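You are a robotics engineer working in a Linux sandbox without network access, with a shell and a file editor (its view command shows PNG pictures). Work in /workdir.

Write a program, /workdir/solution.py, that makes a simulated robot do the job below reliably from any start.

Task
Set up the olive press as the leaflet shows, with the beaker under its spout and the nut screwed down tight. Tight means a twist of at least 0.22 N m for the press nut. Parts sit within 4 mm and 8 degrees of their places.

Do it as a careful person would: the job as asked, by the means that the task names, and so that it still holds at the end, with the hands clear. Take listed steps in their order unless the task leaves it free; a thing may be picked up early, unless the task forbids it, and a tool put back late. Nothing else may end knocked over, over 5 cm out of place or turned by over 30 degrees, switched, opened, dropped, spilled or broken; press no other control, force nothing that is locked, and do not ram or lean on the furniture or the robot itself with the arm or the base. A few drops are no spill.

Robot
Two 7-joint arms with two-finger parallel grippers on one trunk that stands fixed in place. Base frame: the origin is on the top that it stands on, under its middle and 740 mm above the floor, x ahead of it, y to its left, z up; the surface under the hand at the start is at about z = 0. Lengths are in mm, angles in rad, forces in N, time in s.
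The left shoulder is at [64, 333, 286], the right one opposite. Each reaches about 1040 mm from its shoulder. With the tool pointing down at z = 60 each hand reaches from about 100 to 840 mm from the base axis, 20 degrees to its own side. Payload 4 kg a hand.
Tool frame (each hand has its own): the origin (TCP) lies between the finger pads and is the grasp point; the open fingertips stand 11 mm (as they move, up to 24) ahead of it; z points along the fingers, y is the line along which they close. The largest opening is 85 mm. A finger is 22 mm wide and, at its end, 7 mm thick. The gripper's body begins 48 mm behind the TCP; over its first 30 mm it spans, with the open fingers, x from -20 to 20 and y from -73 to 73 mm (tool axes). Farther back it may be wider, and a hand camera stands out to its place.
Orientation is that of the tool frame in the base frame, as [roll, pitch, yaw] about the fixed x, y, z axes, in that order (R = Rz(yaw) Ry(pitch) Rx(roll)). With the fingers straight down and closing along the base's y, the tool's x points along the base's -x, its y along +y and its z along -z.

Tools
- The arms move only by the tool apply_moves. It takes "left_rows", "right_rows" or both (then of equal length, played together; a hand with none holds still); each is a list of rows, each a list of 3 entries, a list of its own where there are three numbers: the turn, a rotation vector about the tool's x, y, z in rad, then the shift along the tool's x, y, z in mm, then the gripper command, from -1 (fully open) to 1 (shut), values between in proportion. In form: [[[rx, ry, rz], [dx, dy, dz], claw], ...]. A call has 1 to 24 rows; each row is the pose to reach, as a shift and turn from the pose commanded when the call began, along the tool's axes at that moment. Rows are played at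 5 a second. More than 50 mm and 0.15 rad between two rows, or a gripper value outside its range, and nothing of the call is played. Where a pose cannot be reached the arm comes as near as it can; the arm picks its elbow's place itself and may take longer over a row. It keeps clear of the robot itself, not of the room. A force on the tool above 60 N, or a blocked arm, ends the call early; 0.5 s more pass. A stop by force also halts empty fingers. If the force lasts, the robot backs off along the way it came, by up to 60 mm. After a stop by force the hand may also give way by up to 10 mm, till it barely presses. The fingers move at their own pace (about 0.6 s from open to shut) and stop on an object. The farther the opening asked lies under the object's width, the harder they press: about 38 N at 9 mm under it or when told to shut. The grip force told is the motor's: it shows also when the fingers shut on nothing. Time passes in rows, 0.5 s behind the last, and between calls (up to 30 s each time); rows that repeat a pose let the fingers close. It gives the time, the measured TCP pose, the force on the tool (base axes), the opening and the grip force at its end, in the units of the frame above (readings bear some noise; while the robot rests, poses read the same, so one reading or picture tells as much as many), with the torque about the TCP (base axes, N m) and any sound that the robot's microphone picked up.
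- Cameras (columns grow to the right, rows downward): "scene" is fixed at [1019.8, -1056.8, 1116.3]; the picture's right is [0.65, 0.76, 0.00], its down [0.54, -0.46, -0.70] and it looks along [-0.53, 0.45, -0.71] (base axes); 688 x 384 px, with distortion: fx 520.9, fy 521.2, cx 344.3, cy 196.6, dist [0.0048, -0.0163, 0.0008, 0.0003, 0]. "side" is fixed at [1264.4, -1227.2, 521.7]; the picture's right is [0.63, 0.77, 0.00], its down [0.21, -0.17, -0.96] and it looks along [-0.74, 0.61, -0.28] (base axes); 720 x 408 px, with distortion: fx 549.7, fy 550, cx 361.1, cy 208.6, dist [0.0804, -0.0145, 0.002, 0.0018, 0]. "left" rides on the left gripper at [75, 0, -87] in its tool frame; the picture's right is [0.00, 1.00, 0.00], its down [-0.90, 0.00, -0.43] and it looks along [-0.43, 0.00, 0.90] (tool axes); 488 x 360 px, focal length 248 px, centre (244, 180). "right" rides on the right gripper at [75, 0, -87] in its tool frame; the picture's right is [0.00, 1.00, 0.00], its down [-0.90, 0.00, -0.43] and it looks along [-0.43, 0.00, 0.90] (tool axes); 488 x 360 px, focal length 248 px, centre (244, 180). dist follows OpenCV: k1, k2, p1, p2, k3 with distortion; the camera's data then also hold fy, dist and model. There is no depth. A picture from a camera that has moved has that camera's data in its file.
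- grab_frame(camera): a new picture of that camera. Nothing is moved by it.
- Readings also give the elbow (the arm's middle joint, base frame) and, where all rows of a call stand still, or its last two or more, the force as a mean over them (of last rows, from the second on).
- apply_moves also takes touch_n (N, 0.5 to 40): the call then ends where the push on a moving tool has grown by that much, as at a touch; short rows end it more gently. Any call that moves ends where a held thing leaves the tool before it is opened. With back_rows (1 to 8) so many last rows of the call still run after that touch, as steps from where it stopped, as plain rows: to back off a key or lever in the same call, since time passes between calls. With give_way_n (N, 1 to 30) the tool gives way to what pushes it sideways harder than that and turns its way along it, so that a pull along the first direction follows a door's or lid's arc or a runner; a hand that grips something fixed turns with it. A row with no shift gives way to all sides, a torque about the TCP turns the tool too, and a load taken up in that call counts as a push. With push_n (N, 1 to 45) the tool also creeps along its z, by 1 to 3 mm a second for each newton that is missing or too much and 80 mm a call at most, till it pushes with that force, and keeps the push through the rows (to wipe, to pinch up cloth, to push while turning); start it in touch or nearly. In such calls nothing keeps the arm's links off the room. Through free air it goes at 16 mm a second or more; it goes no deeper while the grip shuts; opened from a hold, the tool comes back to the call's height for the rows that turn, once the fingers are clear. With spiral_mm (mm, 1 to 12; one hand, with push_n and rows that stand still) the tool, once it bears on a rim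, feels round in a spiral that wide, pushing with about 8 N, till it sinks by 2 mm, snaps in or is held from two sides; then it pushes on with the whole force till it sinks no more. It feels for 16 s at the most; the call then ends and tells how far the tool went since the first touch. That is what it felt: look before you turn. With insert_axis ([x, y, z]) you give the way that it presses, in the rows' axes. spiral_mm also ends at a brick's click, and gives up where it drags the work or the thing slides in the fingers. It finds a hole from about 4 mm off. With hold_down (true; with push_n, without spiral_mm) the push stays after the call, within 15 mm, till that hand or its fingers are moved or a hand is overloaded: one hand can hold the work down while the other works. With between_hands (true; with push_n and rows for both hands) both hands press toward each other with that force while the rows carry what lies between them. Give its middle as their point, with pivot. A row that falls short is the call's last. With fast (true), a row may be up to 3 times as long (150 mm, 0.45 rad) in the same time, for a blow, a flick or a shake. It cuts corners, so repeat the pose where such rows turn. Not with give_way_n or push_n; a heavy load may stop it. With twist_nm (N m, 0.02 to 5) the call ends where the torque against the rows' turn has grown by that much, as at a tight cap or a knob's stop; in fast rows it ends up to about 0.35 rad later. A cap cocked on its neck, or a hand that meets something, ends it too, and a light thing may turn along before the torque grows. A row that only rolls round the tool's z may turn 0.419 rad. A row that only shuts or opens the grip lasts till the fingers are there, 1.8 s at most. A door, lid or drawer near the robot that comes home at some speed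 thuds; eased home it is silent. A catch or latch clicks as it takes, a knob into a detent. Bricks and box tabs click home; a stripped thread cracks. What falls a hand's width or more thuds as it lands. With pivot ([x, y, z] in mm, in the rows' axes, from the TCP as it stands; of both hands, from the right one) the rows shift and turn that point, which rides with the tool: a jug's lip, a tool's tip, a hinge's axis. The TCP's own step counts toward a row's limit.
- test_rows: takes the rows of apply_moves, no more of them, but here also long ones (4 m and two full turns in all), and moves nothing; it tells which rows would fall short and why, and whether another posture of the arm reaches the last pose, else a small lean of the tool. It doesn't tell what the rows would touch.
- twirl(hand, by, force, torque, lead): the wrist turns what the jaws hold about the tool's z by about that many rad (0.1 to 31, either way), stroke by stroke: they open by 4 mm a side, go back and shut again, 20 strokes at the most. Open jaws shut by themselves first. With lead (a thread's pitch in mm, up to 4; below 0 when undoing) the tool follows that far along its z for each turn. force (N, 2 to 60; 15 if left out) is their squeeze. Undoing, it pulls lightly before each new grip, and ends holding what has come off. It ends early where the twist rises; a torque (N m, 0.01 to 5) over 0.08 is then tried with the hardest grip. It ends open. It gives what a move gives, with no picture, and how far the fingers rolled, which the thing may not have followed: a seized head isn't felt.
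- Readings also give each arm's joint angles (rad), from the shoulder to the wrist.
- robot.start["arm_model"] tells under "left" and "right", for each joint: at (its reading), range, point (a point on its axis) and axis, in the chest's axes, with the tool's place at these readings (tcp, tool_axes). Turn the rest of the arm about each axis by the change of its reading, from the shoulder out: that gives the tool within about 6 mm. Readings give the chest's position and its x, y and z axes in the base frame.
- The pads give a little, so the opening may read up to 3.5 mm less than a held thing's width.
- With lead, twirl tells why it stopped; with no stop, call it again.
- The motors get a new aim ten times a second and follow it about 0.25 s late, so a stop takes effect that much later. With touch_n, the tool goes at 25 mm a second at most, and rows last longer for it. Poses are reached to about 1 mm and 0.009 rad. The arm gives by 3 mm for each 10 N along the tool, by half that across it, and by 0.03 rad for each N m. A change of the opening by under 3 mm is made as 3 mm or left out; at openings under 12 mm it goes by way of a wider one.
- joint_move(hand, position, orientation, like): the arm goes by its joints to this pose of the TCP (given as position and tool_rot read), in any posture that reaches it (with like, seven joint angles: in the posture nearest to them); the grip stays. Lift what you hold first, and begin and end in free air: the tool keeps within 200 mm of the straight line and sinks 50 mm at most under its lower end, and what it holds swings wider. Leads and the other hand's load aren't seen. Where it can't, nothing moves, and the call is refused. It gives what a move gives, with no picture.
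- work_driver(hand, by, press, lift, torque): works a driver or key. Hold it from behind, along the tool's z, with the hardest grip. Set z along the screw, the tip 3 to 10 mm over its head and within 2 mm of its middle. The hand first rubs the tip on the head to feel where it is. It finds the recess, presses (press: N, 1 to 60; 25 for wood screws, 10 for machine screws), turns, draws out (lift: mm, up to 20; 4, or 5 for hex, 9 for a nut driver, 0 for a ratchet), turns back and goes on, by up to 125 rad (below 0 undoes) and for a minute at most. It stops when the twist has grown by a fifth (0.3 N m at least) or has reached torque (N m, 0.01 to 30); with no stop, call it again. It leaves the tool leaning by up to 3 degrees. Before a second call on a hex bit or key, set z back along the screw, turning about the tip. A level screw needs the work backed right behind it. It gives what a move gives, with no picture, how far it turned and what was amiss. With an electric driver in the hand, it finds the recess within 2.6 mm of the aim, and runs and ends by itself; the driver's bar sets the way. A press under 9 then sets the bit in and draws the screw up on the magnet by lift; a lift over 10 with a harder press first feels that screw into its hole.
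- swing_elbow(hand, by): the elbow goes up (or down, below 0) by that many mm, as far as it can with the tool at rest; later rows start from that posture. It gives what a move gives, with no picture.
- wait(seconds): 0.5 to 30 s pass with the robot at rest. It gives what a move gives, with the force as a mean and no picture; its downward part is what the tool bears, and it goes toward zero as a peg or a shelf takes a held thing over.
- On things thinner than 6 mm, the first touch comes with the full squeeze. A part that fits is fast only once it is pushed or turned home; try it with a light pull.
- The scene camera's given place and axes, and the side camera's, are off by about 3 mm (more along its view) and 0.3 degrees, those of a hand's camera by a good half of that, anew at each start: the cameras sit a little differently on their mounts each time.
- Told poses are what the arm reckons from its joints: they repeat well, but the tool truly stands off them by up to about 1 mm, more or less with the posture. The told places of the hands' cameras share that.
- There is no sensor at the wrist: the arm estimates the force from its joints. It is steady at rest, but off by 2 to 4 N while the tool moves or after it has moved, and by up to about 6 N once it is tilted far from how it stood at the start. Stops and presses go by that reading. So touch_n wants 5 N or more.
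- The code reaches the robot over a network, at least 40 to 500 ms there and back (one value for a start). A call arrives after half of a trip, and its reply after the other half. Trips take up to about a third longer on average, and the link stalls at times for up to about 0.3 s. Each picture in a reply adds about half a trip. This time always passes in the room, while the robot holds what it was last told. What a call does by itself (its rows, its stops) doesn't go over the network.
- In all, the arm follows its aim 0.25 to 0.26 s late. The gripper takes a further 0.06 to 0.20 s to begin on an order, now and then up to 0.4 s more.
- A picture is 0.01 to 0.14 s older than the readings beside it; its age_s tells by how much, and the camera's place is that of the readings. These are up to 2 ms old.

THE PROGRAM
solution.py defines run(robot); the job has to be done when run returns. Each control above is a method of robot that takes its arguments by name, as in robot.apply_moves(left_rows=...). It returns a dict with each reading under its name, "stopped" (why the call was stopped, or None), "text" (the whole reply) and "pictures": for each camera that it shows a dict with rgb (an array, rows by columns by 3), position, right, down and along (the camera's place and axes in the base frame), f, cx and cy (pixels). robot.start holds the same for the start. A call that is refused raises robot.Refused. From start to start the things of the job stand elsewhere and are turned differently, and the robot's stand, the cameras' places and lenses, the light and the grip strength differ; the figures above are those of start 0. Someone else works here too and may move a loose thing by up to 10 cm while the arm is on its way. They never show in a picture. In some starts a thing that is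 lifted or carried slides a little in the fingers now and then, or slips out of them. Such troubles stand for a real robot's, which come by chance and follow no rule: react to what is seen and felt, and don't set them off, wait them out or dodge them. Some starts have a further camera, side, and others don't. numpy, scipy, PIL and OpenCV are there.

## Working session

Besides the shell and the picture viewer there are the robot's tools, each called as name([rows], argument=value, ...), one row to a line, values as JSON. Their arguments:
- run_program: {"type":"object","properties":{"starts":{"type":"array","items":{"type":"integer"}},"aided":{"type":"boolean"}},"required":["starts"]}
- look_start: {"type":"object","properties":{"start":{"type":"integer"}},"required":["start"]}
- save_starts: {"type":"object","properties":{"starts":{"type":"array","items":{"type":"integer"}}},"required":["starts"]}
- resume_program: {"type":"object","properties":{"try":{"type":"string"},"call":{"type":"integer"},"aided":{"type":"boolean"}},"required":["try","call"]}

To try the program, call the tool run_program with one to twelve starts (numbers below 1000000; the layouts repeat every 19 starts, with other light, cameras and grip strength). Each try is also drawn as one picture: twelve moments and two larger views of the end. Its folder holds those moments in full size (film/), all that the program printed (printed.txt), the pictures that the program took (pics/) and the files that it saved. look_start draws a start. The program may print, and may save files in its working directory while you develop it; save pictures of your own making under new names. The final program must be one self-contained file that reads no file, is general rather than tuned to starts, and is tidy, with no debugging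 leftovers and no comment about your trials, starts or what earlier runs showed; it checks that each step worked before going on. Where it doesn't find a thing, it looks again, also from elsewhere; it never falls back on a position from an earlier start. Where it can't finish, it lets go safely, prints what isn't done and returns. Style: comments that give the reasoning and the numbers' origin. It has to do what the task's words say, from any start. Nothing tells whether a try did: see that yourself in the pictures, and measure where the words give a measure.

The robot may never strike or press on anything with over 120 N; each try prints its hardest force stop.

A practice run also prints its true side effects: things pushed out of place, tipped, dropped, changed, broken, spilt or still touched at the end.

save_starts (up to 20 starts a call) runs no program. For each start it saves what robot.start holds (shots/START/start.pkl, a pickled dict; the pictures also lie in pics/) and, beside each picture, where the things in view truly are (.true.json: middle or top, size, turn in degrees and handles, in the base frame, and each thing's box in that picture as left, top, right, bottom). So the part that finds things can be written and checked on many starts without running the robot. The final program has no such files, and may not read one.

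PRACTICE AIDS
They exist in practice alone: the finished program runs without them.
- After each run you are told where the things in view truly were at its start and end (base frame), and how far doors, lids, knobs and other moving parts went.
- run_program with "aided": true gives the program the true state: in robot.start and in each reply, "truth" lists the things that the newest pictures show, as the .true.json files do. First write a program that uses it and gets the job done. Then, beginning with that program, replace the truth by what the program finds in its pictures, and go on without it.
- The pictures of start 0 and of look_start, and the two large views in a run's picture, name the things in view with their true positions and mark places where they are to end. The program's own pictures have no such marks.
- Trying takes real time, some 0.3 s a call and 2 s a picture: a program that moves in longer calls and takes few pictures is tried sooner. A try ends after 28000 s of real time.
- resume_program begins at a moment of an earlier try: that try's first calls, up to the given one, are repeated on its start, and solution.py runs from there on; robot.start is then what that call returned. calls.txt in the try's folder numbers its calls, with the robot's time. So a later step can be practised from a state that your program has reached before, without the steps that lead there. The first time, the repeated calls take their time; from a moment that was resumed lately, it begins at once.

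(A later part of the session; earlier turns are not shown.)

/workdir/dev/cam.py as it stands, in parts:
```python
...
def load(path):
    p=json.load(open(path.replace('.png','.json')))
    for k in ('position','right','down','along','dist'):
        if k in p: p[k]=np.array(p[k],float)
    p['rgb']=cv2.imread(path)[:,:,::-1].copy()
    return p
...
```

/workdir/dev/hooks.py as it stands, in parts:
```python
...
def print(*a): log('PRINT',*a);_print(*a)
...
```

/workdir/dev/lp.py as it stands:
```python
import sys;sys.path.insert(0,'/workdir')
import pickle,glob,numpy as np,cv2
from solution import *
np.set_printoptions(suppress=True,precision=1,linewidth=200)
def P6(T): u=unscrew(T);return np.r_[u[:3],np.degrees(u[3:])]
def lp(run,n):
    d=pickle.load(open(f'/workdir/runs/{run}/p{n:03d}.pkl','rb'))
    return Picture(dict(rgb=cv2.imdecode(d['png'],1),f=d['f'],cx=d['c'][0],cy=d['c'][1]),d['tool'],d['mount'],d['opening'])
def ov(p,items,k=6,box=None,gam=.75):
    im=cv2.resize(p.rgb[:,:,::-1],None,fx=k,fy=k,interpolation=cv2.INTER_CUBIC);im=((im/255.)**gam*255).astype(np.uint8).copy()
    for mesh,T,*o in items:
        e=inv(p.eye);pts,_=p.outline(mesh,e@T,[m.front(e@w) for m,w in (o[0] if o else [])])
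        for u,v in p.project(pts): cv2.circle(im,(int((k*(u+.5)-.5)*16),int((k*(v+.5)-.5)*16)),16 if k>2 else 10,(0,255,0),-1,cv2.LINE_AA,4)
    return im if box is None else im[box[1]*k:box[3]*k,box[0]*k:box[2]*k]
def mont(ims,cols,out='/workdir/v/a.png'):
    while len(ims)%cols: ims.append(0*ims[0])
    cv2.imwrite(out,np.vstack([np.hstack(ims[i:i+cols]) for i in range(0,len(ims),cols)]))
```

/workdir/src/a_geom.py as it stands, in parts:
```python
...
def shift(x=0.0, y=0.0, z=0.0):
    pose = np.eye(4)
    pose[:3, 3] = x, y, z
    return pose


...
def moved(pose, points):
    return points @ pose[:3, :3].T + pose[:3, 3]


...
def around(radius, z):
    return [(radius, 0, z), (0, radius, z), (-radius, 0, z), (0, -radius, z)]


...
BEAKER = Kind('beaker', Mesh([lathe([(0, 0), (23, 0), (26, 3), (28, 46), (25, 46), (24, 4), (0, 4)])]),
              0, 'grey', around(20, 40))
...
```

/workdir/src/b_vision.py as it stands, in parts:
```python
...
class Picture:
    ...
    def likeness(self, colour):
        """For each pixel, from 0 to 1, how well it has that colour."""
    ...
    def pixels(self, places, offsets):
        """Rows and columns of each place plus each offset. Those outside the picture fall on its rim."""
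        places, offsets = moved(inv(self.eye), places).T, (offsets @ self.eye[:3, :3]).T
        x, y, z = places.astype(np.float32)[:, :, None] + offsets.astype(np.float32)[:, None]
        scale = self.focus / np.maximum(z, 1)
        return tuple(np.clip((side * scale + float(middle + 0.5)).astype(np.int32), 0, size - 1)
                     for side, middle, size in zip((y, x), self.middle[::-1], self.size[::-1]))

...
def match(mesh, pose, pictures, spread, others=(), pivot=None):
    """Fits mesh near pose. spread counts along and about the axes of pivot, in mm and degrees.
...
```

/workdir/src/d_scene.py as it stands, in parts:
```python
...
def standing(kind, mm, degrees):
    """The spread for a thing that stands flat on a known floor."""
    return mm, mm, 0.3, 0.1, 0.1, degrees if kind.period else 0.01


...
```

```bash
cd /workdir; cut -c1-240 runs/018_start45/log.txt | grep -v "test:" | head -130
```

```text
[85 113s]   review 7 {'new': 17}
[85 113s] press [ 244.3 -300.2    0.     0.     0.     0.1] [(array([0. , 0. , 0.7]), array([ 1.7, -0.6, -0.9, -0.1,  0. , -0.1])), (array([-1.8,  1.1, -0.2]), array([ 1. ,  0.3,  1.5, -0.1, -0.1, -0.1]))]
[85 113s] STATE 0
[86 113s] plan beaker right at [ 205.7 -688.6    0.7] lean 0 room 20.0/19.6 ease 11/6
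[92 147s]   review 1 {'gone': [('beaker', [206.0, -689.0])], 'lacks': ['beaker']}
[92 147s] PRINT Setback: the beaker or something near it has been moved.
[105 160s]   review 2 {'new': [('beaker', [206.0, -688.0, 0.0])]}
[106 160s] plan beaker right at [ 205.9 -688.3    0.1] lean 0 room 19.6/19.6 ease 11/6
[116 178s]   held [-0.  -0.2  0.6  0.2 -0.9  0. ] share [89 89 89 89 89] w 53.9
[121 192s]   held [ 0.2 -0.1  0.1  0.  -0.7 -0. ] share [94 93 93 93 93] w 53.9
[125 200s]   held [ 0.3 -0.  -0.1 -0.  -0.7  0. ] share [94 93 92 92 93] w 53.9
[127 203s]     r 8 {'touch_n': 9.0} [ 372.6 -299.9   60. ] F [-2.2 -0.8 -2.7] el [ 261. -391.  650.] w 53.9 43.8 stopped in row 8 (right hand): the force on the tool changed by as muc
[133 210s]   inspect beaker fresh [127.6  -0.1  16.1  -0.    0.6  -0.1] misfit 1.0 share [91 92 92 92 92] 
[133 210s] STATE 1
[134 210s] plan mat right at [ 427.4 -703.8    0.1] lean -45 room 20.0/4.9 ease 36/26
[145 228s]   held [ 0.  0. -0.  0.  0.  0.] share [48 54 56 56 54] w 36.0
[145 228s] PRINT Setback: the mat does not sit in the fingers as it should.
[149 239s]     r 11 {'touch_n': 9.0} [ 415.5 -667.8   40.3] F [-0.1  0.3  0.6] el [ 400. -478.  484.] w 34.7 34.7 stopped in row 11 (right hand): the force on the tool changed by as mu
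[167 258s] plan mat right at [ 428.3 -704.5    0.7] lean -45 room 20.0/4.7 ease 47/41
[177 278s]   held [ 2.2 -1.9  1.9 -2.1 -3.4  3. ] share [58 96 97 97 97] w 37.5
[182 294s]   held [ 2.2 -1.8  2.  -2.1 -3.3  3. ] share [96 96 96 96 96] w 37.5
[186 305s]   held [ 2.3 -1.8  2.  -2.  -3.3  3.2] share [94 93 93 93 94] w 37.5
[188 309s]     r 9 {'touch_n': 9.0} [ 293.2 -303.9  111.3] F [-0.3  2.2 -3.4] el [ 325. -269.  607.] w 37.5 44.1 stopped in row 9 (right hand): the force on the tool changed by as muc
[194 317s]   inspect mat fresh [  8.7  -2.1  75.7  -0.3   0.2 -15.1] misfit 9.1 share [99 98 97 97 98] 
[205 336s]   inspect mat fresh [ 0.5  0.5 76.2  0.   0.3 -0. ] misfit 1.0 share [99 99 99 99 99] 
[205 336s] STATE 2
[206 336s] plan mat right at [ 419.1 -493.9    0.6] lean -45 room 13.8/4.8 ease 33/22
[210 345s]   review 1 {'moved': [('thrust disc', 2.6)]}
[216 354s]   held [ 3.  -1.7  1.5 -2.2 -4.3  1.5] share [64 85 93 95 94] w 37.5
[219 361s]   held [ 2.9 -1.8  1.3 -2.3 -4.5  1.5] share [92 93 93 93 93] w 37.5
[223 371s]   held [ 3.1 -1.7  1.3 -2.2 -4.2  1.5] share [95 94 94 94 94] w 37.5
[225 374s]     r 7 {'touch_n': 9.0} [ 289.1 -281.4  134.4] F [-1.2  1.7 -2.8] el [ 258. -232.  644.] w 37.5 43.3 stopped in row 7 (right hand): the force on the tool changed by as muc
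[231 382s]   inspect mat fresh [ 8.9  1.5 98.9 -0.1  0.1 14.8] misfit 9.1 share [97 97 97 97 98] 
[242 401s]   inspect mat fresh [ 0.6 -0.2 98.9 -0.  -0.3 -0.1] misfit 0.8 share [98 98 98 96 98] 
[242 401s] STATE 3
[245 408s] plan basket half left at [195.7 -47.8  -0.3] lean 32 room 20.0/8.8 ease 9/30
[249 418s]   review 1 {'gone': [('basket half', [196.0, -48.0])], 'new': [('basket half', [184.0, -101.0, -1.0])]}
[249 418s] PRINT Setback: the basket half or something near it has been moved.
[263 432s] plan basket half left at [ 183.7 -101.1   -0.7] lean 32 room 20.0/8.8 ease 15/30
[272 446s]   held [-0.3  0.5  0.4  1.7 -0.  -0.9] share [87 89 89 89 90] w 9.9
[275 453s]   held [-0.4  0.5  0.9  1.9 -0.2 -0.8] share [89 89 89 89 89] w 9.9
[278 460s]   held [-0.2  0.5  0.7  1.9 -0.3 -0.8] share [88 87 88 87 87] w 9.9
[286 472s]   inspect basket half fresh [   0.7    0.1   75.1    0.     0.2 -179.9] misfit 0.9 share [82 83 83 83 83] 
[289 479s] plan basket half right at [ 232.3 -511.8    0.9] lean 20 room 20.0/9.7 ease 5/24
[293 489s]   review 1 {'moved': [('staple rest', 2.7)]}
[299 498s]   held [-0.2 -0.2 -0.1 -0.3  0.7  0.4] share [88 87 88 87 87] w 8.7
[304 515s]   held [-0.2 -0.3  0.1 -0.3  0.4  0.4] share [83 84 83 83 84] w 8.7
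[308 523s]   held [-0.2 -0.3  0.1 -0.5  0.6  0.4] share [87 86 89 87 87] w 8.7
[310 527s]     r 8 {'touch_n': 9.0} [ 309.9 -318.3  156.7] F [-0.1  1.4 -1.2] el [ 157. -290.  693.] w 8.7 43.7 stopped in row 8 (right hand): the force on the tool changed by as muc
[316 536s]   inspect basket half other [  0.5  -0.3  75.2   0.3   0.  180. ] misfit 0.9 share [93 93 94 94 93] 
[316 536s]   inspect basket half fresh [-0.2  0.5 75.5  0.   0.2  0.5] misfit 1.1 share [91 93 92 92 92] 
[316 536s] STATE 4
[317 536s] plan staple right at [ 307.6 -540.2   14.7] lean 0 room 7.8/5.1 ease 10/14
[328 556s]   held [-0.2  0.1  0.   0.1  0.1 -0.1] share [94 94 95 94 94] w 34.1
[333 570s]   held [-0.2 -0.1 -0.1 -0.1  0.1 -0. ] share [96 96 89 89 83] w 34.1
[336 575s]   held [-0.6 -0.   1.5 -0.  -0.5 -0.3] share [74 86 88 92 93] w 34.1
[353 595s]   inspect staple fresh [   0.6   82.1  117.4    0.1   -0.2 -177.8] misfit 1.2 share [84 84 87 86 86] SECOND LOOK
[354 595s] plan staple right at [ 300.2 -484.4   14.8] lean -15 room 9.6/2.8 ease 23/16
[366 614s]   held [-1.   0.  -0.2  0.1  3.2  0. ] share [82 81 85 93 91] w 34.1
[369 618s]   held [-1.1  0.  -0.3  0.1  3.4  0. ] share [83 84 86 87 85] w 34.1
[372 623s]   held [-1.6 -0.1 -0.2  0.2  5.3  0.1] share [76 86 92 89 92] w 34.1
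[374 627s]     r 9 {'touch_n': 9.0} [ 245.4 -390.5  173.9] F [-2.6 -2.7 -1.6] el [ 107. -354.  703.] w 34.1 44.5 stopped in row 9 (right hand): the force on the tool changed by as muc
[380 633s]   inspect staple other [   0.7   82.5  117.6    0.    -0.3 -177.7] misfit 1.1 share [ 95 100 100 100  95] 
[390 644s]   inspect staple fresh [   0.7  -83.7  117.4    0.8   -6.8 -178.6] misfit 2.6 share [75 89 87 87 87] SECOND LOOK
[391 644s] plan staple right at [ 245.  -383.9  117.4] lean 30 room 3.8/5.4 ease 16/13
[401 658s]   held [ 0.3  0.1  0.6  0.1  0.7 -0.2] share [67 68 67 67 69] w 34.1
[404 661s]   held [ 0.2  0.1  0.7  0.2  1.1 -0.3] share [70 68 67 67 66] w 34.1
[407 666s]   held [ 0.2  0.   0.7  0.2  1.2 -0.4] share [77 76 78 77 74] w 34.1
[409 669s]     r 8 {'touch_n': 9.0} [ 245.6 -393.1  175.7] F [-1.6  1.  -0.6] el [  35. -495.  672.] w 34.1 43.8 stopped in row 8 (right hand): the force on the tool changed by as muc
[415 675s]   inspect staple other [   0.7   82.5  117.6    0.    -0.3 -177.7] misfit 1.1 share [77 76 78 77 74] 
[431 704s]   inspect staple fresh [  1.  -86.3 122.3  -4.   -0.4   3. ] misfit 5.5 share [76 83 88 90 90] SECOND LOOK
[432 704s] plan staple right at [ 245.4 -386.5  122.3] lean 30 room 9.4/5.4 ease 16/13
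[441 716s]   held [-3.6 -0.8  7.1 -0.4 -4.1  0.8] share [61 88 94 95 95] w 34.1
[444 719s]   held [-3.5 -0.7  7.3 -0.2 -4.   0.5] share [82 80 78 78 81] w 34.1
[445 722s]     r 16 {'touch_n': 9.0} [ 245.8 -392.5  204.2] F [-2.4  0.8 -1.2] el [  85. -437.  692.] w 34.1 44.3 stopped in row 12 (right hand): the force on the tool changed by as mu
[448 724s]   held [-3.6 -0.6  7.2  0.2 -4.1 -0. ] share [86 85 85 85 87] w 34.1
[451 728s]   held [-3.6 -0.6  7.2  0.1 -4.1  0. ] share [88 85 85 85 85] w 34.1
[459 738s]   inspect staple other [   0.7   82.5  117.6    0.    -0.3 -177.7] misfit 1.1 share [88 85 85 85 85] 
[459 738s]   inspect staple fresh [  0.5 -82.1 117.3  -0.   -0.    1.9] misfit 1.2 share [100  96  96  96  96] 
[459 738s] STATE 5
[466 746s] plan half plate left at [482.8 -84.6   0.4] lean 0 room 20.0/9.3 ease 34/16
[476 763s]   held [ 0.3  0.2 -0.5  0.2 -0.4  0.1] share [83 85 85 85 84] w 8.1
[479 770s]   held [ 0.6  0.2 -0.7  0.2 -0.7  0. ] share [88 87 88 87 87] w 8.1
[483 778s]   held [ 0.7  0.1 -1.   0.1 -0.6  0. ] share [95 94 94 94 94] w 8.1
[491 789s]   inspect half plate fresh [   0.4    0.5  121.5   -0.5   -0.1 -179.9] misfit 0.8 share [95 95 97 96 97] 
[497 797s] PRINT Setback: no arm can bring the half plate to its place.
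[501 803s]   inspect half plate other [   0.4    0.5  121.5   -0.5   -0.1 -179.9] misfit 0.8 share [95 95 97 96 97] 
[514 811s] PRINT Setback: no arm can bring the half plate to its place.
[518 817s]   inspect half plate other [   0.4    0.5  121.5   -0.5   -0.1 -179.9] misfit 0.8 share [95 95 97 96 97] 
[530 823s] PRINT Setback: no arm can bring the half plate to its place.
[534 830s]   inspect half plate other [   0.4    0.5  121.5   -0.5   -0.1 -179.9] misfit 0.8 share [95 95 97 96 97] 
[546 836s] PRINT Setback: no arm can bring the half plate to its place.
[550 843s]   inspect half plate other [   0.4    0.5  121.5   -0.5   -0.1 -179.9] misfit 0.8 share [95 95 97 96 97] 
[559 849s] plan half plate right at [485.   77.5  -0.3] lean -11 room 20.0/12.3 ease 25/29
[562 858s] PRINT Setback: the right arm did not arrive (None).
[566 861s]   inspect half plate other [   0.4    0.5  121.5   -0.5   -0.1 -179.9] misfit 0.8 share [95 95 97 96 97] 
[578 870s] PRINT Setback: no arm can bring the half plate to its place.
[582 877s]   inspect half plate other [   0.4    0.5  121.5   -0.5   -0.1 -179.9] misfit 0.8 share [95 95 97 96 97] 
[596 885s] PRINT Setback: no arm can bring the half plate to its place.
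[600 891s]   inspect half plate other [   0.4    0.5  121.5   -0.5   -0.1 -179.9] misfit 0.8 share [95 95 97 96 97] 
[610 895s] PRINT Setback: no arm can bring the half plate to its place.
[614 901s]   inspect half plate other [   0.4    0.5  121.5   -0.5   -0.1 -179.9] misfit 0.8 share [95 95 97 96 97] 
[627 908s] PRINT Setback: no arm can bring the half plate to its place.
[631 914s]   inspect half plate other [   0.4    0.5  121.5   -0.5   -0.1 -179.9] misfit 0.8 share [95 95 97 96 97] 
[641 922s] STATE 6
[641 922s] PRINT Stopped: the half plate could not be brought to its place. Not done: half plates, lower blocks, upper blocks, thrust disc, nut, tightening.
```

```bash
cd /workdir; for r in 018_start45 018_start48 017_start41 017_start43 013_start1 013_start2 013_start8; do ls -l --time-style=+%H:%M:%S runs/$r/*.pkl | awk '{print $6}' | sort | sed -n '1p;$p' | tr '\n' ' '; echo $r; done; grep "test:" runs/018_start45/log.txt | cut -c1-230 | head -40; sed -n 140,150p runs/018_start48/calls.txt | cut -c1-200; nproc; free -g
```

```text
03:54:02 04:09:08 018_start45
03:54:02 04:00:34 018_start48
03:03:25 03:21:17 017_start41
03:03:25 03:15:00 017_start43
01:42:54 01:58:47 013_start1
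01:43:03 02:01:14 013_start2
01:42:48 01:42:48 013_start8
[464 746s]   test: left hand would fall short: row 22, 23 (row 22: the arm would meet the other arm; short by 12.0 mm and 0.0 rad; no clear posture reaches the last pose from here; it does with the tool turned by [-0.262, 0.0, -0.
[465 746s]   test: left hand would fall short: row 22, 23 (row 22: the arm would meet the other arm; short by 8.0 mm and 0.0 rad; no clear posture reaches the last pose from here; it does with the tool turned by [-0.262, 0.0, -0.0
[494 797s]   test: right hand would fall short: row 10, 11, 12, 13, 14, 15, 16, 17 (row 10: joint 1 at its end (1 is at the shoulder); short by 64.0 mm and 0.244 rad; another posture of the arm reaches the last pose)
[495 797s]   test: right hand would fall short: row 10, 11, 12, 13, 14, 15, 16, 17 (row 10: joint 1 at its end (1 is at the shoulder); short by 66.0 mm and 0.262 rad; another posture of the arm reaches the last pose)
[496 797s]   test: right hand would fall short: row 10, 11, 12, 13, 14, 15, 16 (row 10: joint 1 at its end (1 is at the shoulder); short by 23.0 mm and 0.087 rad; another posture of the arm reaches the last pose)
[497 797s]   test: right hand would fall short: row 10, 11, 12, 13, 14, 15, 16 (row 10: joint 1 at its end (1 is at the shoulder); short by 20.0 mm and 0.07 rad; another posture of the arm reaches the last pose)
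[511 811s]   test: right hand would fall short: row 10, 11, 12, 13, 14, 15, 16, 17 (row 10: joint 1 at its end (1 is at the shoulder); short by 50.0 mm and 0.209 rad; another posture of the arm reaches the last pose)
[512 811s]   test: right hand would fall short: row 10, 11, 12, 13, 14, 15, 16, 17 (row 10: joint 1 at its end (1 is at the shoulder); short by 52.0 mm and 0.209 rad; another posture of the arm reaches the last pose)
[513 811s]   test: right hand would fall short: row 10, 11, 12, 13, 14, 15, 16 (row 10: joint 1 at its end (1 is at the shoulder); short by 12.0 mm and 0.052 rad; another posture of the arm reaches the last pose)
[514 811s]   test: right hand would fall short: row 10, 11, 12, 13, 14, 15, 16 (row 10: joint 1 at its end (1 is at the shoulder); short by 12.0 mm and 0.052 rad; another posture of the arm reaches the last pose)
[527 823s]   test: right hand would fall short: row 10, 11, 12, 13, 14, 15, 16, 17 (row 10: joint 1 at its end (1 is at the shoulder); short by 46.0 mm and 0.209 rad; another posture of the arm reaches the last pose)
[528 823s]   test: right hand would fall short: row 10, 11, 12, 13, 14, 15, 16, 17 (row 10: joint 1 at its end (1 is at the shoulder); short by 47.0 mm and 0.209 rad; another posture of the arm reaches the last pose)
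[529 823s]   test: right hand would fall short: row 10, 11, 12, 13, 14, 15, 16 (row 10: joint 1 at its end (1 is at the shoulder); short by 9.0 mm and 0.035 rad; another posture of the arm reaches the last pose)
[530 823s]   test: right hand would fall short: row 10, 11, 12, 13, 14, 15, 16 (row 10: joint 1 at its end (1 is at the shoulder); short by 8.0 mm and 0.035 rad; another posture of the arm reaches the last pose)
[543 836s]   test: right hand would fall short: row 10, 11, 12, 13, 14, 15, 16, 17 (row 10: joint 1 at its end (1 is at the shoulder); short by 45.0 mm and 0.209 rad; another posture of the arm reaches the last pose)
[544 836s]   test: right hand would fall short: row 10, 11, 12, 13, 14, 15, 16, 17 (row 10: joint 1 at its end (1 is at the shoulder); short by 46.0 mm and 0.209 rad; another posture of the arm reaches the last pose)
[545 836s]   test: right hand would fall short: row 10, 11, 12, 13, 14, 15, 16 (row 10: joint 1 at its end (1 is at the shoulder); short by 9.0 mm and 0.035 rad; another posture of the arm reaches the last pose)
[546 836s]   test: right hand would fall short: row 10, 11, 12, 13, 14, 15, 16 (row 10: joint 1 at its end (1 is at the shoulder); short by 8.0 mm and 0.035 rad; another posture of the arm reaches the last pose)
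[574 870s]   test: right hand would fall short: row 5, 6 (row 5: joint 1 at its end (1 is at the shoulder); short by 35.0 mm and 0.07 rad; another posture of the arm reaches the last pose)
[575 870s]   test: right hand would fall short: row 6, 7, 8, 9, 10, 11, 12, 13, 14, 15, 16, 17 (row 6: joint 1 at its end (1 is at the shoulder); short by 28.0 mm and 0.227 rad; another posture of the arm reaches the last pose)
[576 870s]   test: right hand would fall short: row 6, 7, 8, 9, 10, 11, 12, 13, 14, 15, 16, 17 (row 6: joint 1 at its end (1 is at the shoulder); short by 29.0 mm and 0.227 rad; another posture of the arm reaches the last pose)
[577 870s]   test: right hand would fall short: row 7, 8, 9, 10, 11, 12, 13, 14, 15, 16 (row 7: joint 1 at its end (1 is at the shoulder); short by 27.0 mm and 0.209 rad; another posture of the arm reaches the last pose)
[578 870s]   test: right hand would fall short: row 7, 8, 9, 10, 11, 12, 13, 14, 15, 16 (row 7: joint 1 at its end (1 is at the shoulder); short by 29.0 mm and 0.227 rad; another posture of the arm reaches the last pose)
[593 885s]   test: right hand would fall short: row 4, 5, 6, 7, 8, 9, 10, 11, 12, 13, 14, 15, 16, 17 (row 4: joint 1 at its end (1 is at the shoulder); short by 19.0 mm and 0.175 rad; another posture of the arm reaches the last po
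[594 885s]   test: right hand would fall short: row 4, 5, 6, 7, 8, 9, 10, 11, 12, 13, 14, 15, 16, 17 (row 4: joint 1 at its end (1 is at the shoulder); short by 20.0 mm and 0.175 rad; another posture of the arm reaches the last po
[595 885s]   test: right hand would fall short: row 5, 6, 7, 8, 9, 10, 11, 12, 13, 14, 15, 16 (row 5: joint 1 at its end (1 is at the shoulder); short by 28.0 mm and 0.244 rad; another posture of the arm reaches the last pose)
[596 885s]   test: right hand would fall short: row 5, 6, 7, 8, 9, 10, 11, 12, 13, 14, 15, 16 (row 5: joint 1 at its end (1 is at the shoulder); short by 26.0 mm and 0.227 rad; another posture of the arm reaches the last pose)
[606 895s]   test: right hand would fall short: row 5, 6 (row 5: joint 1 at its end (1 is at the shoulder); short by 18.0 mm and 0.035 rad; another posture of the arm reaches the last pose)
[607 895s]   test: right hand would fall short: row 6, 7, 8, 9, 10, 11, 12, 13, 14, 15, 16, 17 (row 6: joint 1 at its end (1 is at the shoulder); short by 16.0 mm and 0.122 rad; another posture of the arm reaches the last pose)
[608 895s]   test: right hand would fall short: row 6, 7, 8, 9, 10, 11, 12, 13, 14, 15, 16, 17 (row 6: joint 1 at its end (1 is at the shoulder); short by 16.0 mm and 0.122 rad; another posture of the arm reaches the last pose)
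[609 895s]   test: right hand would fall short: row 7, 8, 9, 10, 11, 12, 13, 14, 15, 16 (row 7: joint 1 at its end (1 is at the shoulder); short by 16.0 mm and 0.122 rad; another posture of the arm reaches the last pose)
[610 895s]   test: right hand would fall short: row 7, 8, 9, 10, 11, 12, 13, 14, 15, 16 (row 7: joint 1 at its end (1 is at the shoulder); short by 15.0 mm and 0.105 rad; another posture of the arm reaches the last pose)
[624 908s]   test: right hand would fall short: row 4, 5, 6, 7, 8, 9, 10, 11, 12, 13, 14, 15, 16, 17 (row 4: joint 1 at its end (1 is at the shoulder); short by 3.0 mm and 0.017 rad; another posture of the arm reaches the last pos
[625 908s]   test: right hand would fall short: row 4, 5, 6, 7, 8, 9, 10, 11, 12, 13, 14, 15, 16, 17 (row 4: joint 1 at its end (1 is at the shoulder); short by 4.0 mm and 0.035 rad; another posture of the arm reaches the last pos
[626 908s]   test: right hand would fall short: row 5, 6, 7, 8, 9, 10, 11, 12, 13, 14, 15, 16 (row 5: joint 1 at its end (1 is at the shoulder); short by 9.0 mm and 0.07 rad; another posture of the arm reaches the last pose)
[627 908s]   test: right hand would fall short: row 5, 6, 7, 8, 9, 10, 11, 12, 13, 14, 15, 16 (row 5: joint 1 at its end (1 is at the shoulder); short by 8.0 mm and 0.052 rad; another posture of the arm reaches the last pose)
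140 277.4 s apply_moves
141 279.6 s apply_moves
142 281.0 s apply_moves
143 282.3 s wait
144 282.6 s grab_frame
145 287.8 s apply_moves
146 289.5 s apply_moves
147 291.1 s apply_moves
148 292.7 s apply_moves
149 294.1 s apply_moves
150 295.8 s apply_moves
2
               total        used        free      shared  buff/cache   available
Mem:               3           0           3           0           0           3
Swap:              0           0           0
```

View /workdir/runs/018_start45/film.png

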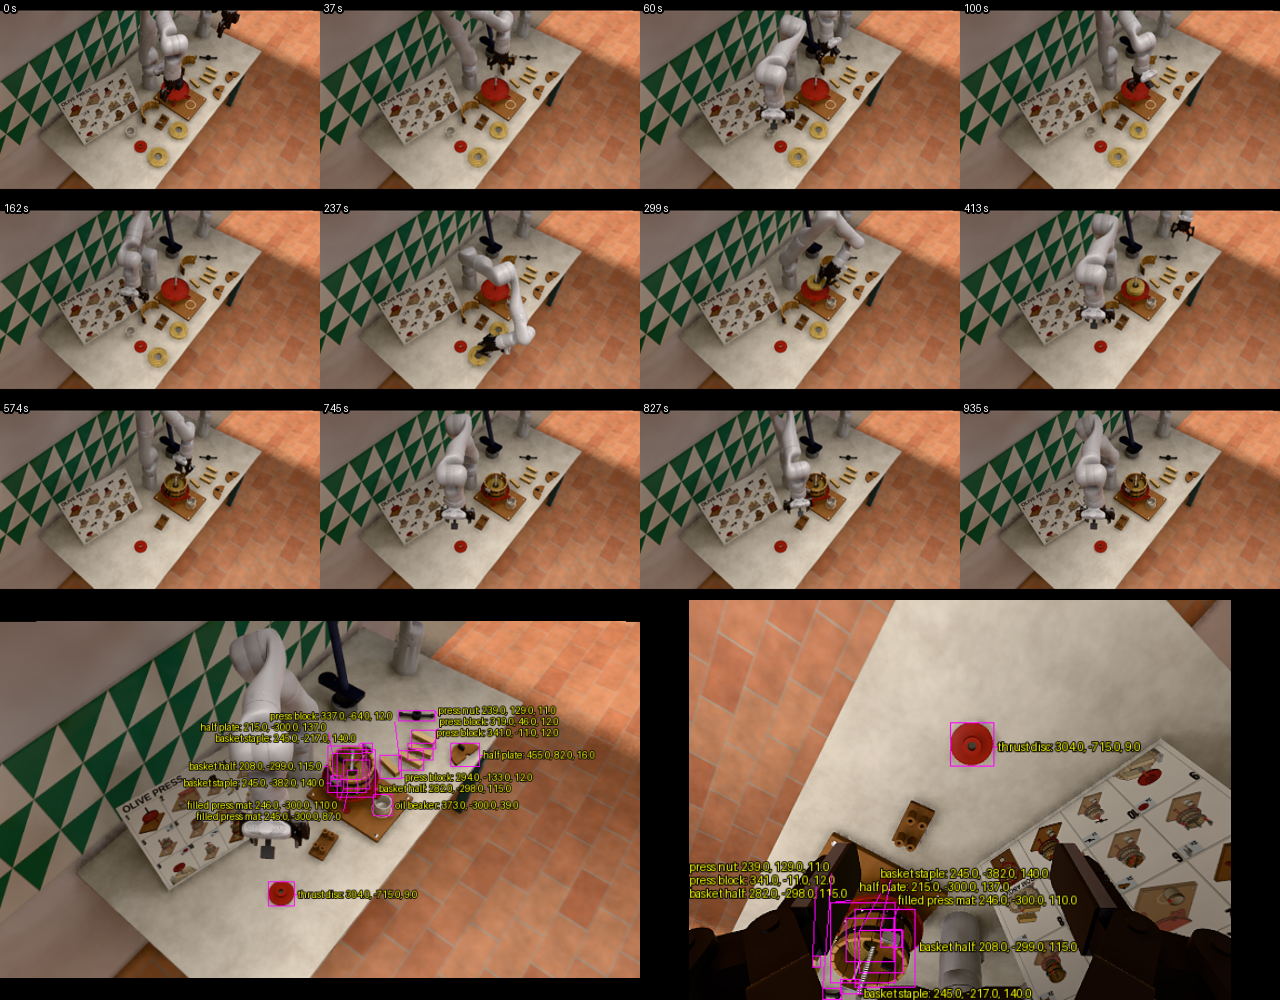

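```bash
cd /workdir; python3 - <<'E'
import pickle,numpy as np
np.set_printoptions(suppress=True,precision=3,linewidth=170)
st=pickle.load(open('shots/0/start.pkl','rb'))
for a in('left','right'):
    m=st['arm_model'][a]
    for k,v in m.items(): print(a,k,np.array(v).tolist() if k in('at','range') else '\n'+str(np.array(v)))
E
for r in runs/007_*; do ls -l --time-style=+%H:%M:%S $r/ | awk '{print $6}' | sort | sed -n '2p;$p' | tr '\n' ' '; echo $r $(wc -l < $r/calls.txt); done; ls runs/018_start45 | grep -v '^[op][0-9]'; grep "test:" runs/018_start45/log.txt | head -3; grep -n "test:" runs/01[37]_*/log.txt | cut -c1-250 | head -20
```

```text
left at [0.88174, 0.41766, 0.0836, 0.8704, -0.0356, 1.85284, 2.32635]
left range [[-3.05433, 3.05433], [-2.19911, 2.19911], [-3.05433, 3.05433], [0.03491, 2.53073], [-3.05433, 3.05433], [-2.04204, 2.04204], [-3.05433, 3.05433]]
left point 
[[  60.   330.  -128.3]
 [  64.1  333.4    0. ]
 [ 123.3  271.6  192.3]
 [ 173.   201.3  384.4]
 [ 305.6   51.3  442.6]
 [ 375.2  -22.8  472.2]
 [ 375.3  -23.2  304.8]]
left axis 
[[ 0.     0.    -1.   ]
 [ 0.772  0.636  0.   ]
 [ 0.258 -0.313  0.914]
 [ 0.721  0.693  0.034]
 [ 0.658 -0.699  0.28 ]
 [ 0.728  0.686 -0.   ]
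 [ 0.001 -0.002 -1.   ]]
left slides 
[False False False False False False False]
left tcp 
[375.4 -23.4 162.7]
left tool_axes 
[[-1.     0.    -0.001]
 [ 0.     1.    -0.002]
 [ 0.001 -0.002 -1.   ]]
right at [0.6922, 0.14032, 1.25175, 1.35106, -0.13561, 1.74358, -2.60857]
right range [[-3.05433, 3.05433], [-2.19911, 2.19911], [-3.05433, 3.05433], [0.03491, 2.53073], [-3.05433, 3.05433], [-2.04204, 2.04204], [-3.05433, 3.05433]]
right point 
[[  60.  -330.  -128.3]
 [  63.4 -334.1    0. ]
 [  90.1 -320.3  208.4]
 [ 116.1 -296.1  415.8]
 [ 296.3 -395.1  451. ]
 [ 386.2 -448.   469.3]
 [ 386.5 -447.9  301.9]]
right axis 
[[ 0.     0.     1.   ]
 [-0.638  0.77   0.   ]
 [-0.108 -0.089 -0.99 ]
 [ 0.524  0.842 -0.133]
 [-0.848  0.501 -0.173]
 [ 0.508  0.861  0.   ]
 [-0.001  0.     1.   ]]
right slides 
[False False False False False False False]
right tcp 
[ 386.6 -447.9  159.8]
right tool_axes 
[[-1.     0.    -0.001]
 [ 0.     1.    -0.   ]
 [ 0.001 -0.    -1.   ]]
00:00:00 01:00:15 runs/007_start1 51
00:00:00 01:00:01 runs/007_start12 53
00:00:00 00:59:50 runs/007_start13 55
00:00:00 01:00:01 runs/007_start15 54
00:00:00 00:59:46 runs/007_start18 53
00:00:00 00:59:48 runs/007_start2 52
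00:00:00 00:59:49 runs/007_start4 51
00:00:00 01:00:02 runs/007_start6 51
00:00:00 01:00:10 runs/007_start8 52
00:00:00 00:59:51 runs/007_start9 54
calls.txt
film
film.png
log.txt
pics
printed.txt
solution.py
state00.pkl
state01.pkl
state02.pkl
state03.pkl
state04.pkl
state05.pkl
state06.pkl
[464 746s]   test: left hand would fall short: row 22, 23 (row 22: the arm would meet the other arm; short by 12.0 mm and 0.0 rad; no clear posture reaches the last pose from here; it does with the tool turned by [-0.262, 0.0, -0.052] rad about the base axes)
[465 746s]   test: left hand would fall short: row 22, 23 (row 22: the arm would meet the other arm; short by 8.0 mm and 0.0 rad; no clear posture reaches the last pose from here; it does with the tool turned by [-0.262, 0.0, -0.052] rad about the base axes)
[494 797s]   test: right hand would fall short: row 10, 11, 12, 13, 14, 15, 16, 17 (row 10: joint 1 at its end (1 is at the shoulder); short by 64.0 mm and 0.244 rad; another posture of the arm reaches the last pose)
runs/013_start1/log.txt:82:[315 586s]   test: left hand would fall short: row 23 (row 23: the arm would meet the other arm; short by 34.0 mm and 0.0 rad; another posture of the arm reaches the last pose)
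```

```bash
cd /workdir; cat dev/crop.py; ls runs/018_start45 | grep '^o' | tr '\n' ' '; python3 - <<'E'
import cv2,numpy as np
r='runs/018_start45/'
ims=[cv2.imread(r+f) for f in ['o092_rev.jpg','o145_held.jpg']]
cv2.imwrite('v/a.png',np.hstack(ims))
ims=[cv2.resize(cv2.imread(r+f)[330:720,290:690],None,fx=1.2,fy=1.2) for f in ['o328_held.jpg','o336_held.jpg','o366_held.jpg','o372_held.jpg','o401_held.jpg','o407_held.jpg','o441_held.jpg','o451_held.jpg']]
cv2.imwrite('v/b.png',np.vstack([np.hstack(ims[:4]),np.hstack(ims[4:])]))
E
```

```text
# crop.py out cols scale x0 y0 x1 y1 files...
import sys,cv2,numpy as np
out,cols,k=sys.argv[1],int(sys.argv[2]),float(sys.argv[3]);x0,y0,x1,y1=map(int,sys.argv[4:8])
ims=[]
for f in sys.argv[8:]:
    im=cv2.resize(cv2.imread(f)[y0:y1,x0:x1],None,fx=k,fy=k,interpolation=cv2.INTER_CUBIC);cv2.putText(im,f.split('/')[-1][:12]+' '+f.split('/')[-2][-6:],(3,14),0,.5,(0,255,255));ims.append(im)
while len(ims)%cols: ims.append(0*ims[0])
cv2.imwrite(out,np.vstack([np.hstack(ims[i:i+cols]) for i in range(0,len(ims),cols)]))
o092_rev.jpg o110_rev.jpg o116_held.jpg o121_held.jpg o125_held.jpg o133_insp.jpg o139_rev.jpg o145_held.jpg o171_rev.jpg o177_held.jpg o182_held.jpg o186_held.jpg o194_insp.jpg o205_insp.jpg o210_rev.jpg o216_held.jpg o219_held.jpg o223_held.jpg o231_insp.jpg o242_insp.jpg o249_rev.jpg o266_rev.jpg o272_held.jpg o275_held.jpg o278_held.jpg o286_insp.jpg o293_rev.jpg o299_held.jpg o304_held.jpg o308_held.jpg o316_insp.jpg o322_rev.jpg o328_held.jpg o333_held.jpg o336_held.jpg o353_insp.jpg o360_rev.jpg o366_held.jpg o369_held.jpg o372_held.jpg o380_insp.jpg o390_insp.jpg o395_rev.jpg o401_held.jpg o404_held.jpg o407_held.jpg o415_insp.jpg o431_insp.jpg o435_rev.jpg o441_held.jpg o444_held.jpg o448_held.jpg o451_held.jpg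 o459_insp.jpg o470_rev.jpg o476_held.jpg o479_held.jpg o483_held.jpg o491_insp.jpg o501_insp.jpg o518_insp.jpg o534_insp.jpg o550_insp.jpg o566_insp.jpg o574_rev.jpg o582_insp.jpg o600_insp.jpg o606_rev.jpg o614_insp.jpg o631_insp.jpg 
```

View /workdir/v/a.png

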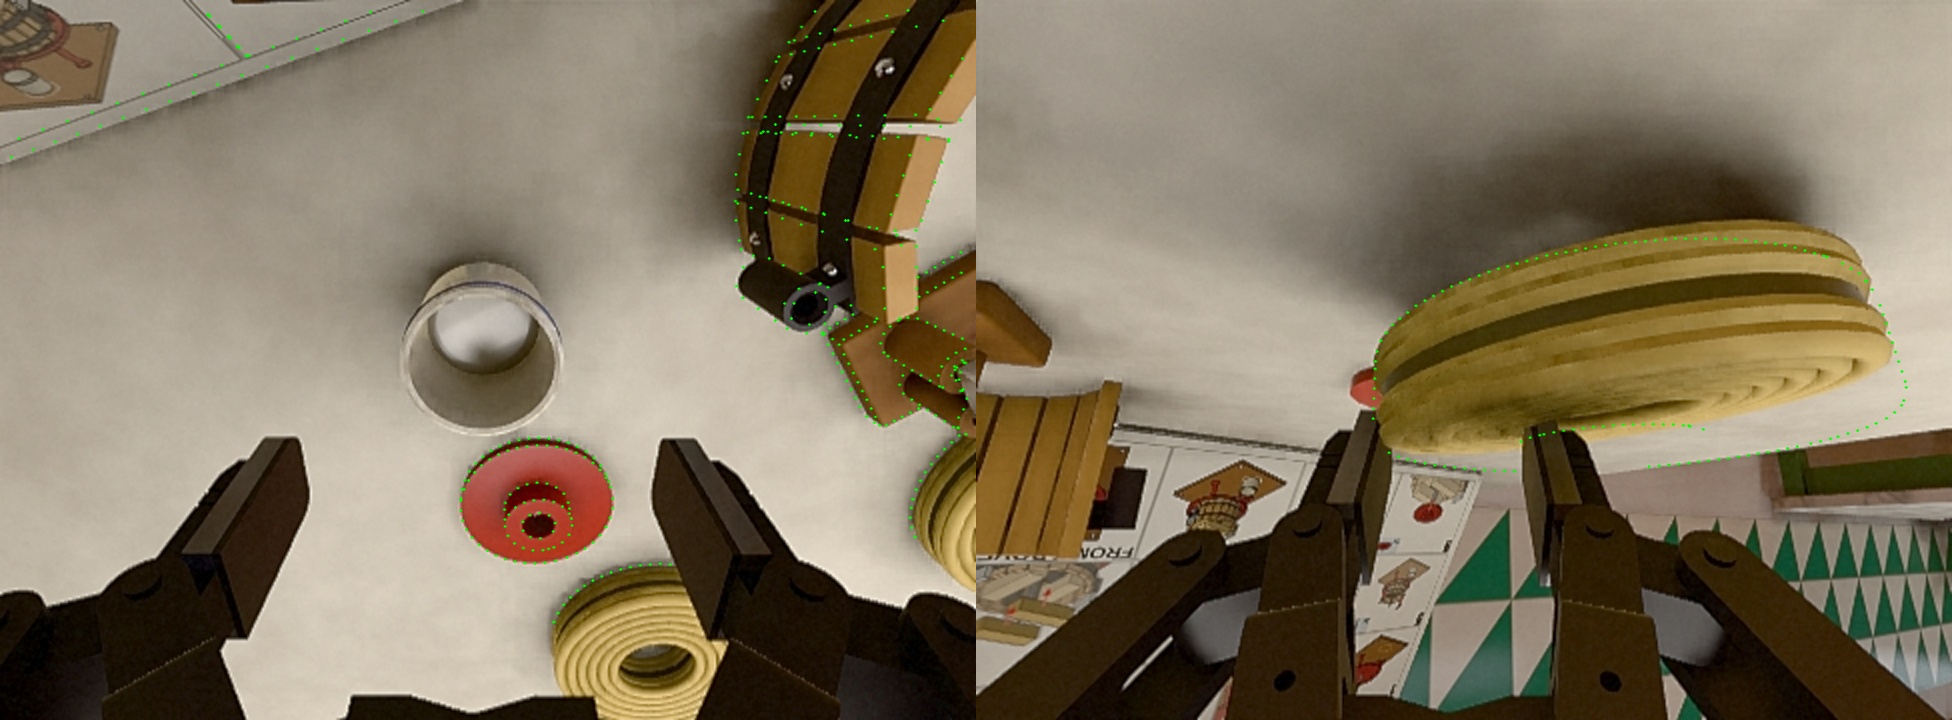

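View /workdir/v/b.png

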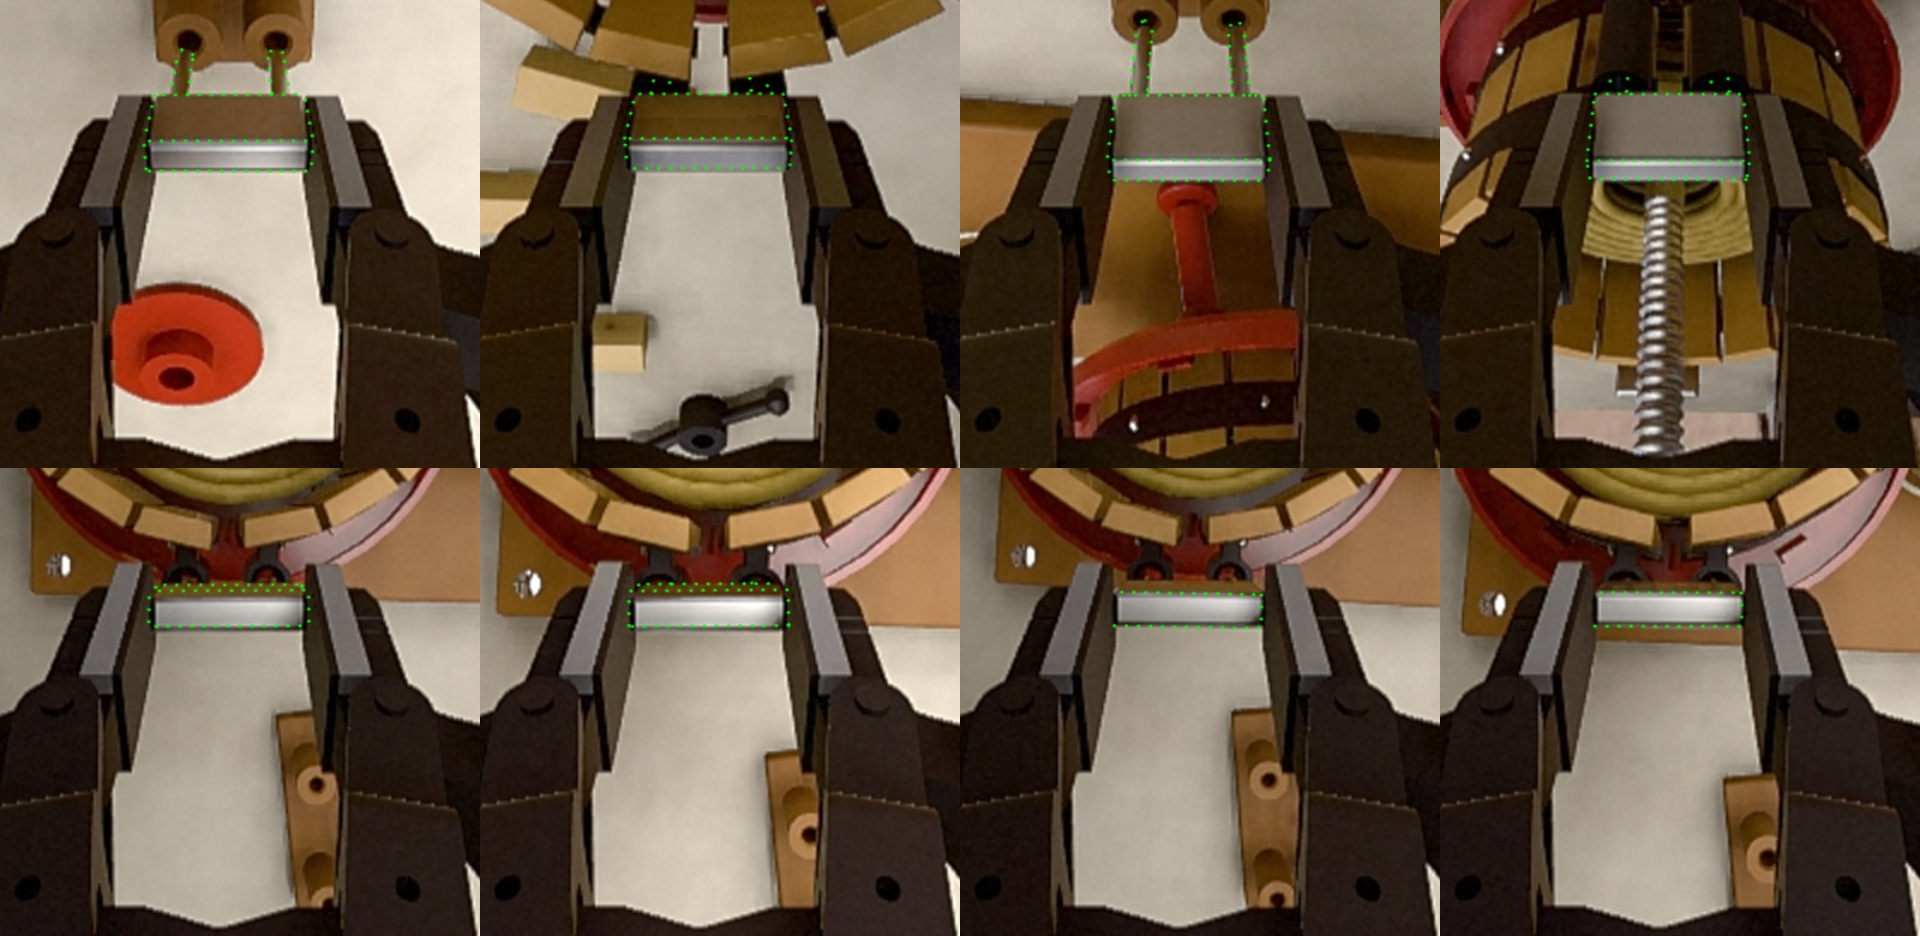

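```bash
cd /workdir; export OMP_NUM_THREADS=1; PYTHONPATH=dev python3 - <<'E'
from lp import *
p=lp('018_start45',92)
T,s=match(BEAKER.mesh,shift(205.7,-688.6,0.3),[p],standing(BEAKER,1.5,2))
print(T[:3,3],s)
h,c,b=p.colours
for sp in (around(20,40),around(26.5,46),around(10,4)):
    px=p.pixels(moved(T,np.array(sp,float)),np.zeros((1,3)));print(h[px].ravel(),100*c[px].ravel(),100*b[px].ravel(),p.likeness('grey')[px].ravel())
E
```

```text
Traceback (most recent call last):
  File "<stdin>", line 1, in <module>
  File "/workdir/dev/lp.py", line 2, in <module>
    import pickle,glob,numpy as np,cv2
ModuleNotFoundError: No module named 'cv2'
```

```bash
cd /workdir; echo $PYTHONPATH; export OMP_NUM_THREADS=1; PYTHONPATH=$PYTHONPATH:dev python3 - <<'E'
from lp import *
p=lp('018_start45',92)
T,s=match(BEAKER.mesh,shift(205.7,-688.6,0.3),[p],standing(BEAKER,1.5,2))
print(T[:3,3],s)
h,c,b=p.colours
for sp in (around(20,40),around(26.5,46),around(10,4)):
    px=p.pixels(moved(T,np.array(sp,float)),np.zeros((1,3)));print(h[px].ravel(),100*c[px].ravel(),100*b[px].ravel(),p.likeness('grey')[px].ravel())
E
```

```text
[ 206.4 -688.8    0.4] 0.8863636363636364
[  65.6   68.9 -111.2   67.1] [10.  15.5  2.5  5. ] [ 45.6  30.  118.1  55.1] [0. 0. 1. 1.]
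[-152.6 -107.1   66.3 -110.9] [0.3 1.9 0.5 0.6] [120.6 124.2  96.2 113.1] [1. 1. 1. 1.]
[-106.1 -114.  -112.9 -115.1] [2.3 2.9 1.9 3.1] [ 95.7 126.8 110.  140.2] [1. 1. 1. 1.]
```

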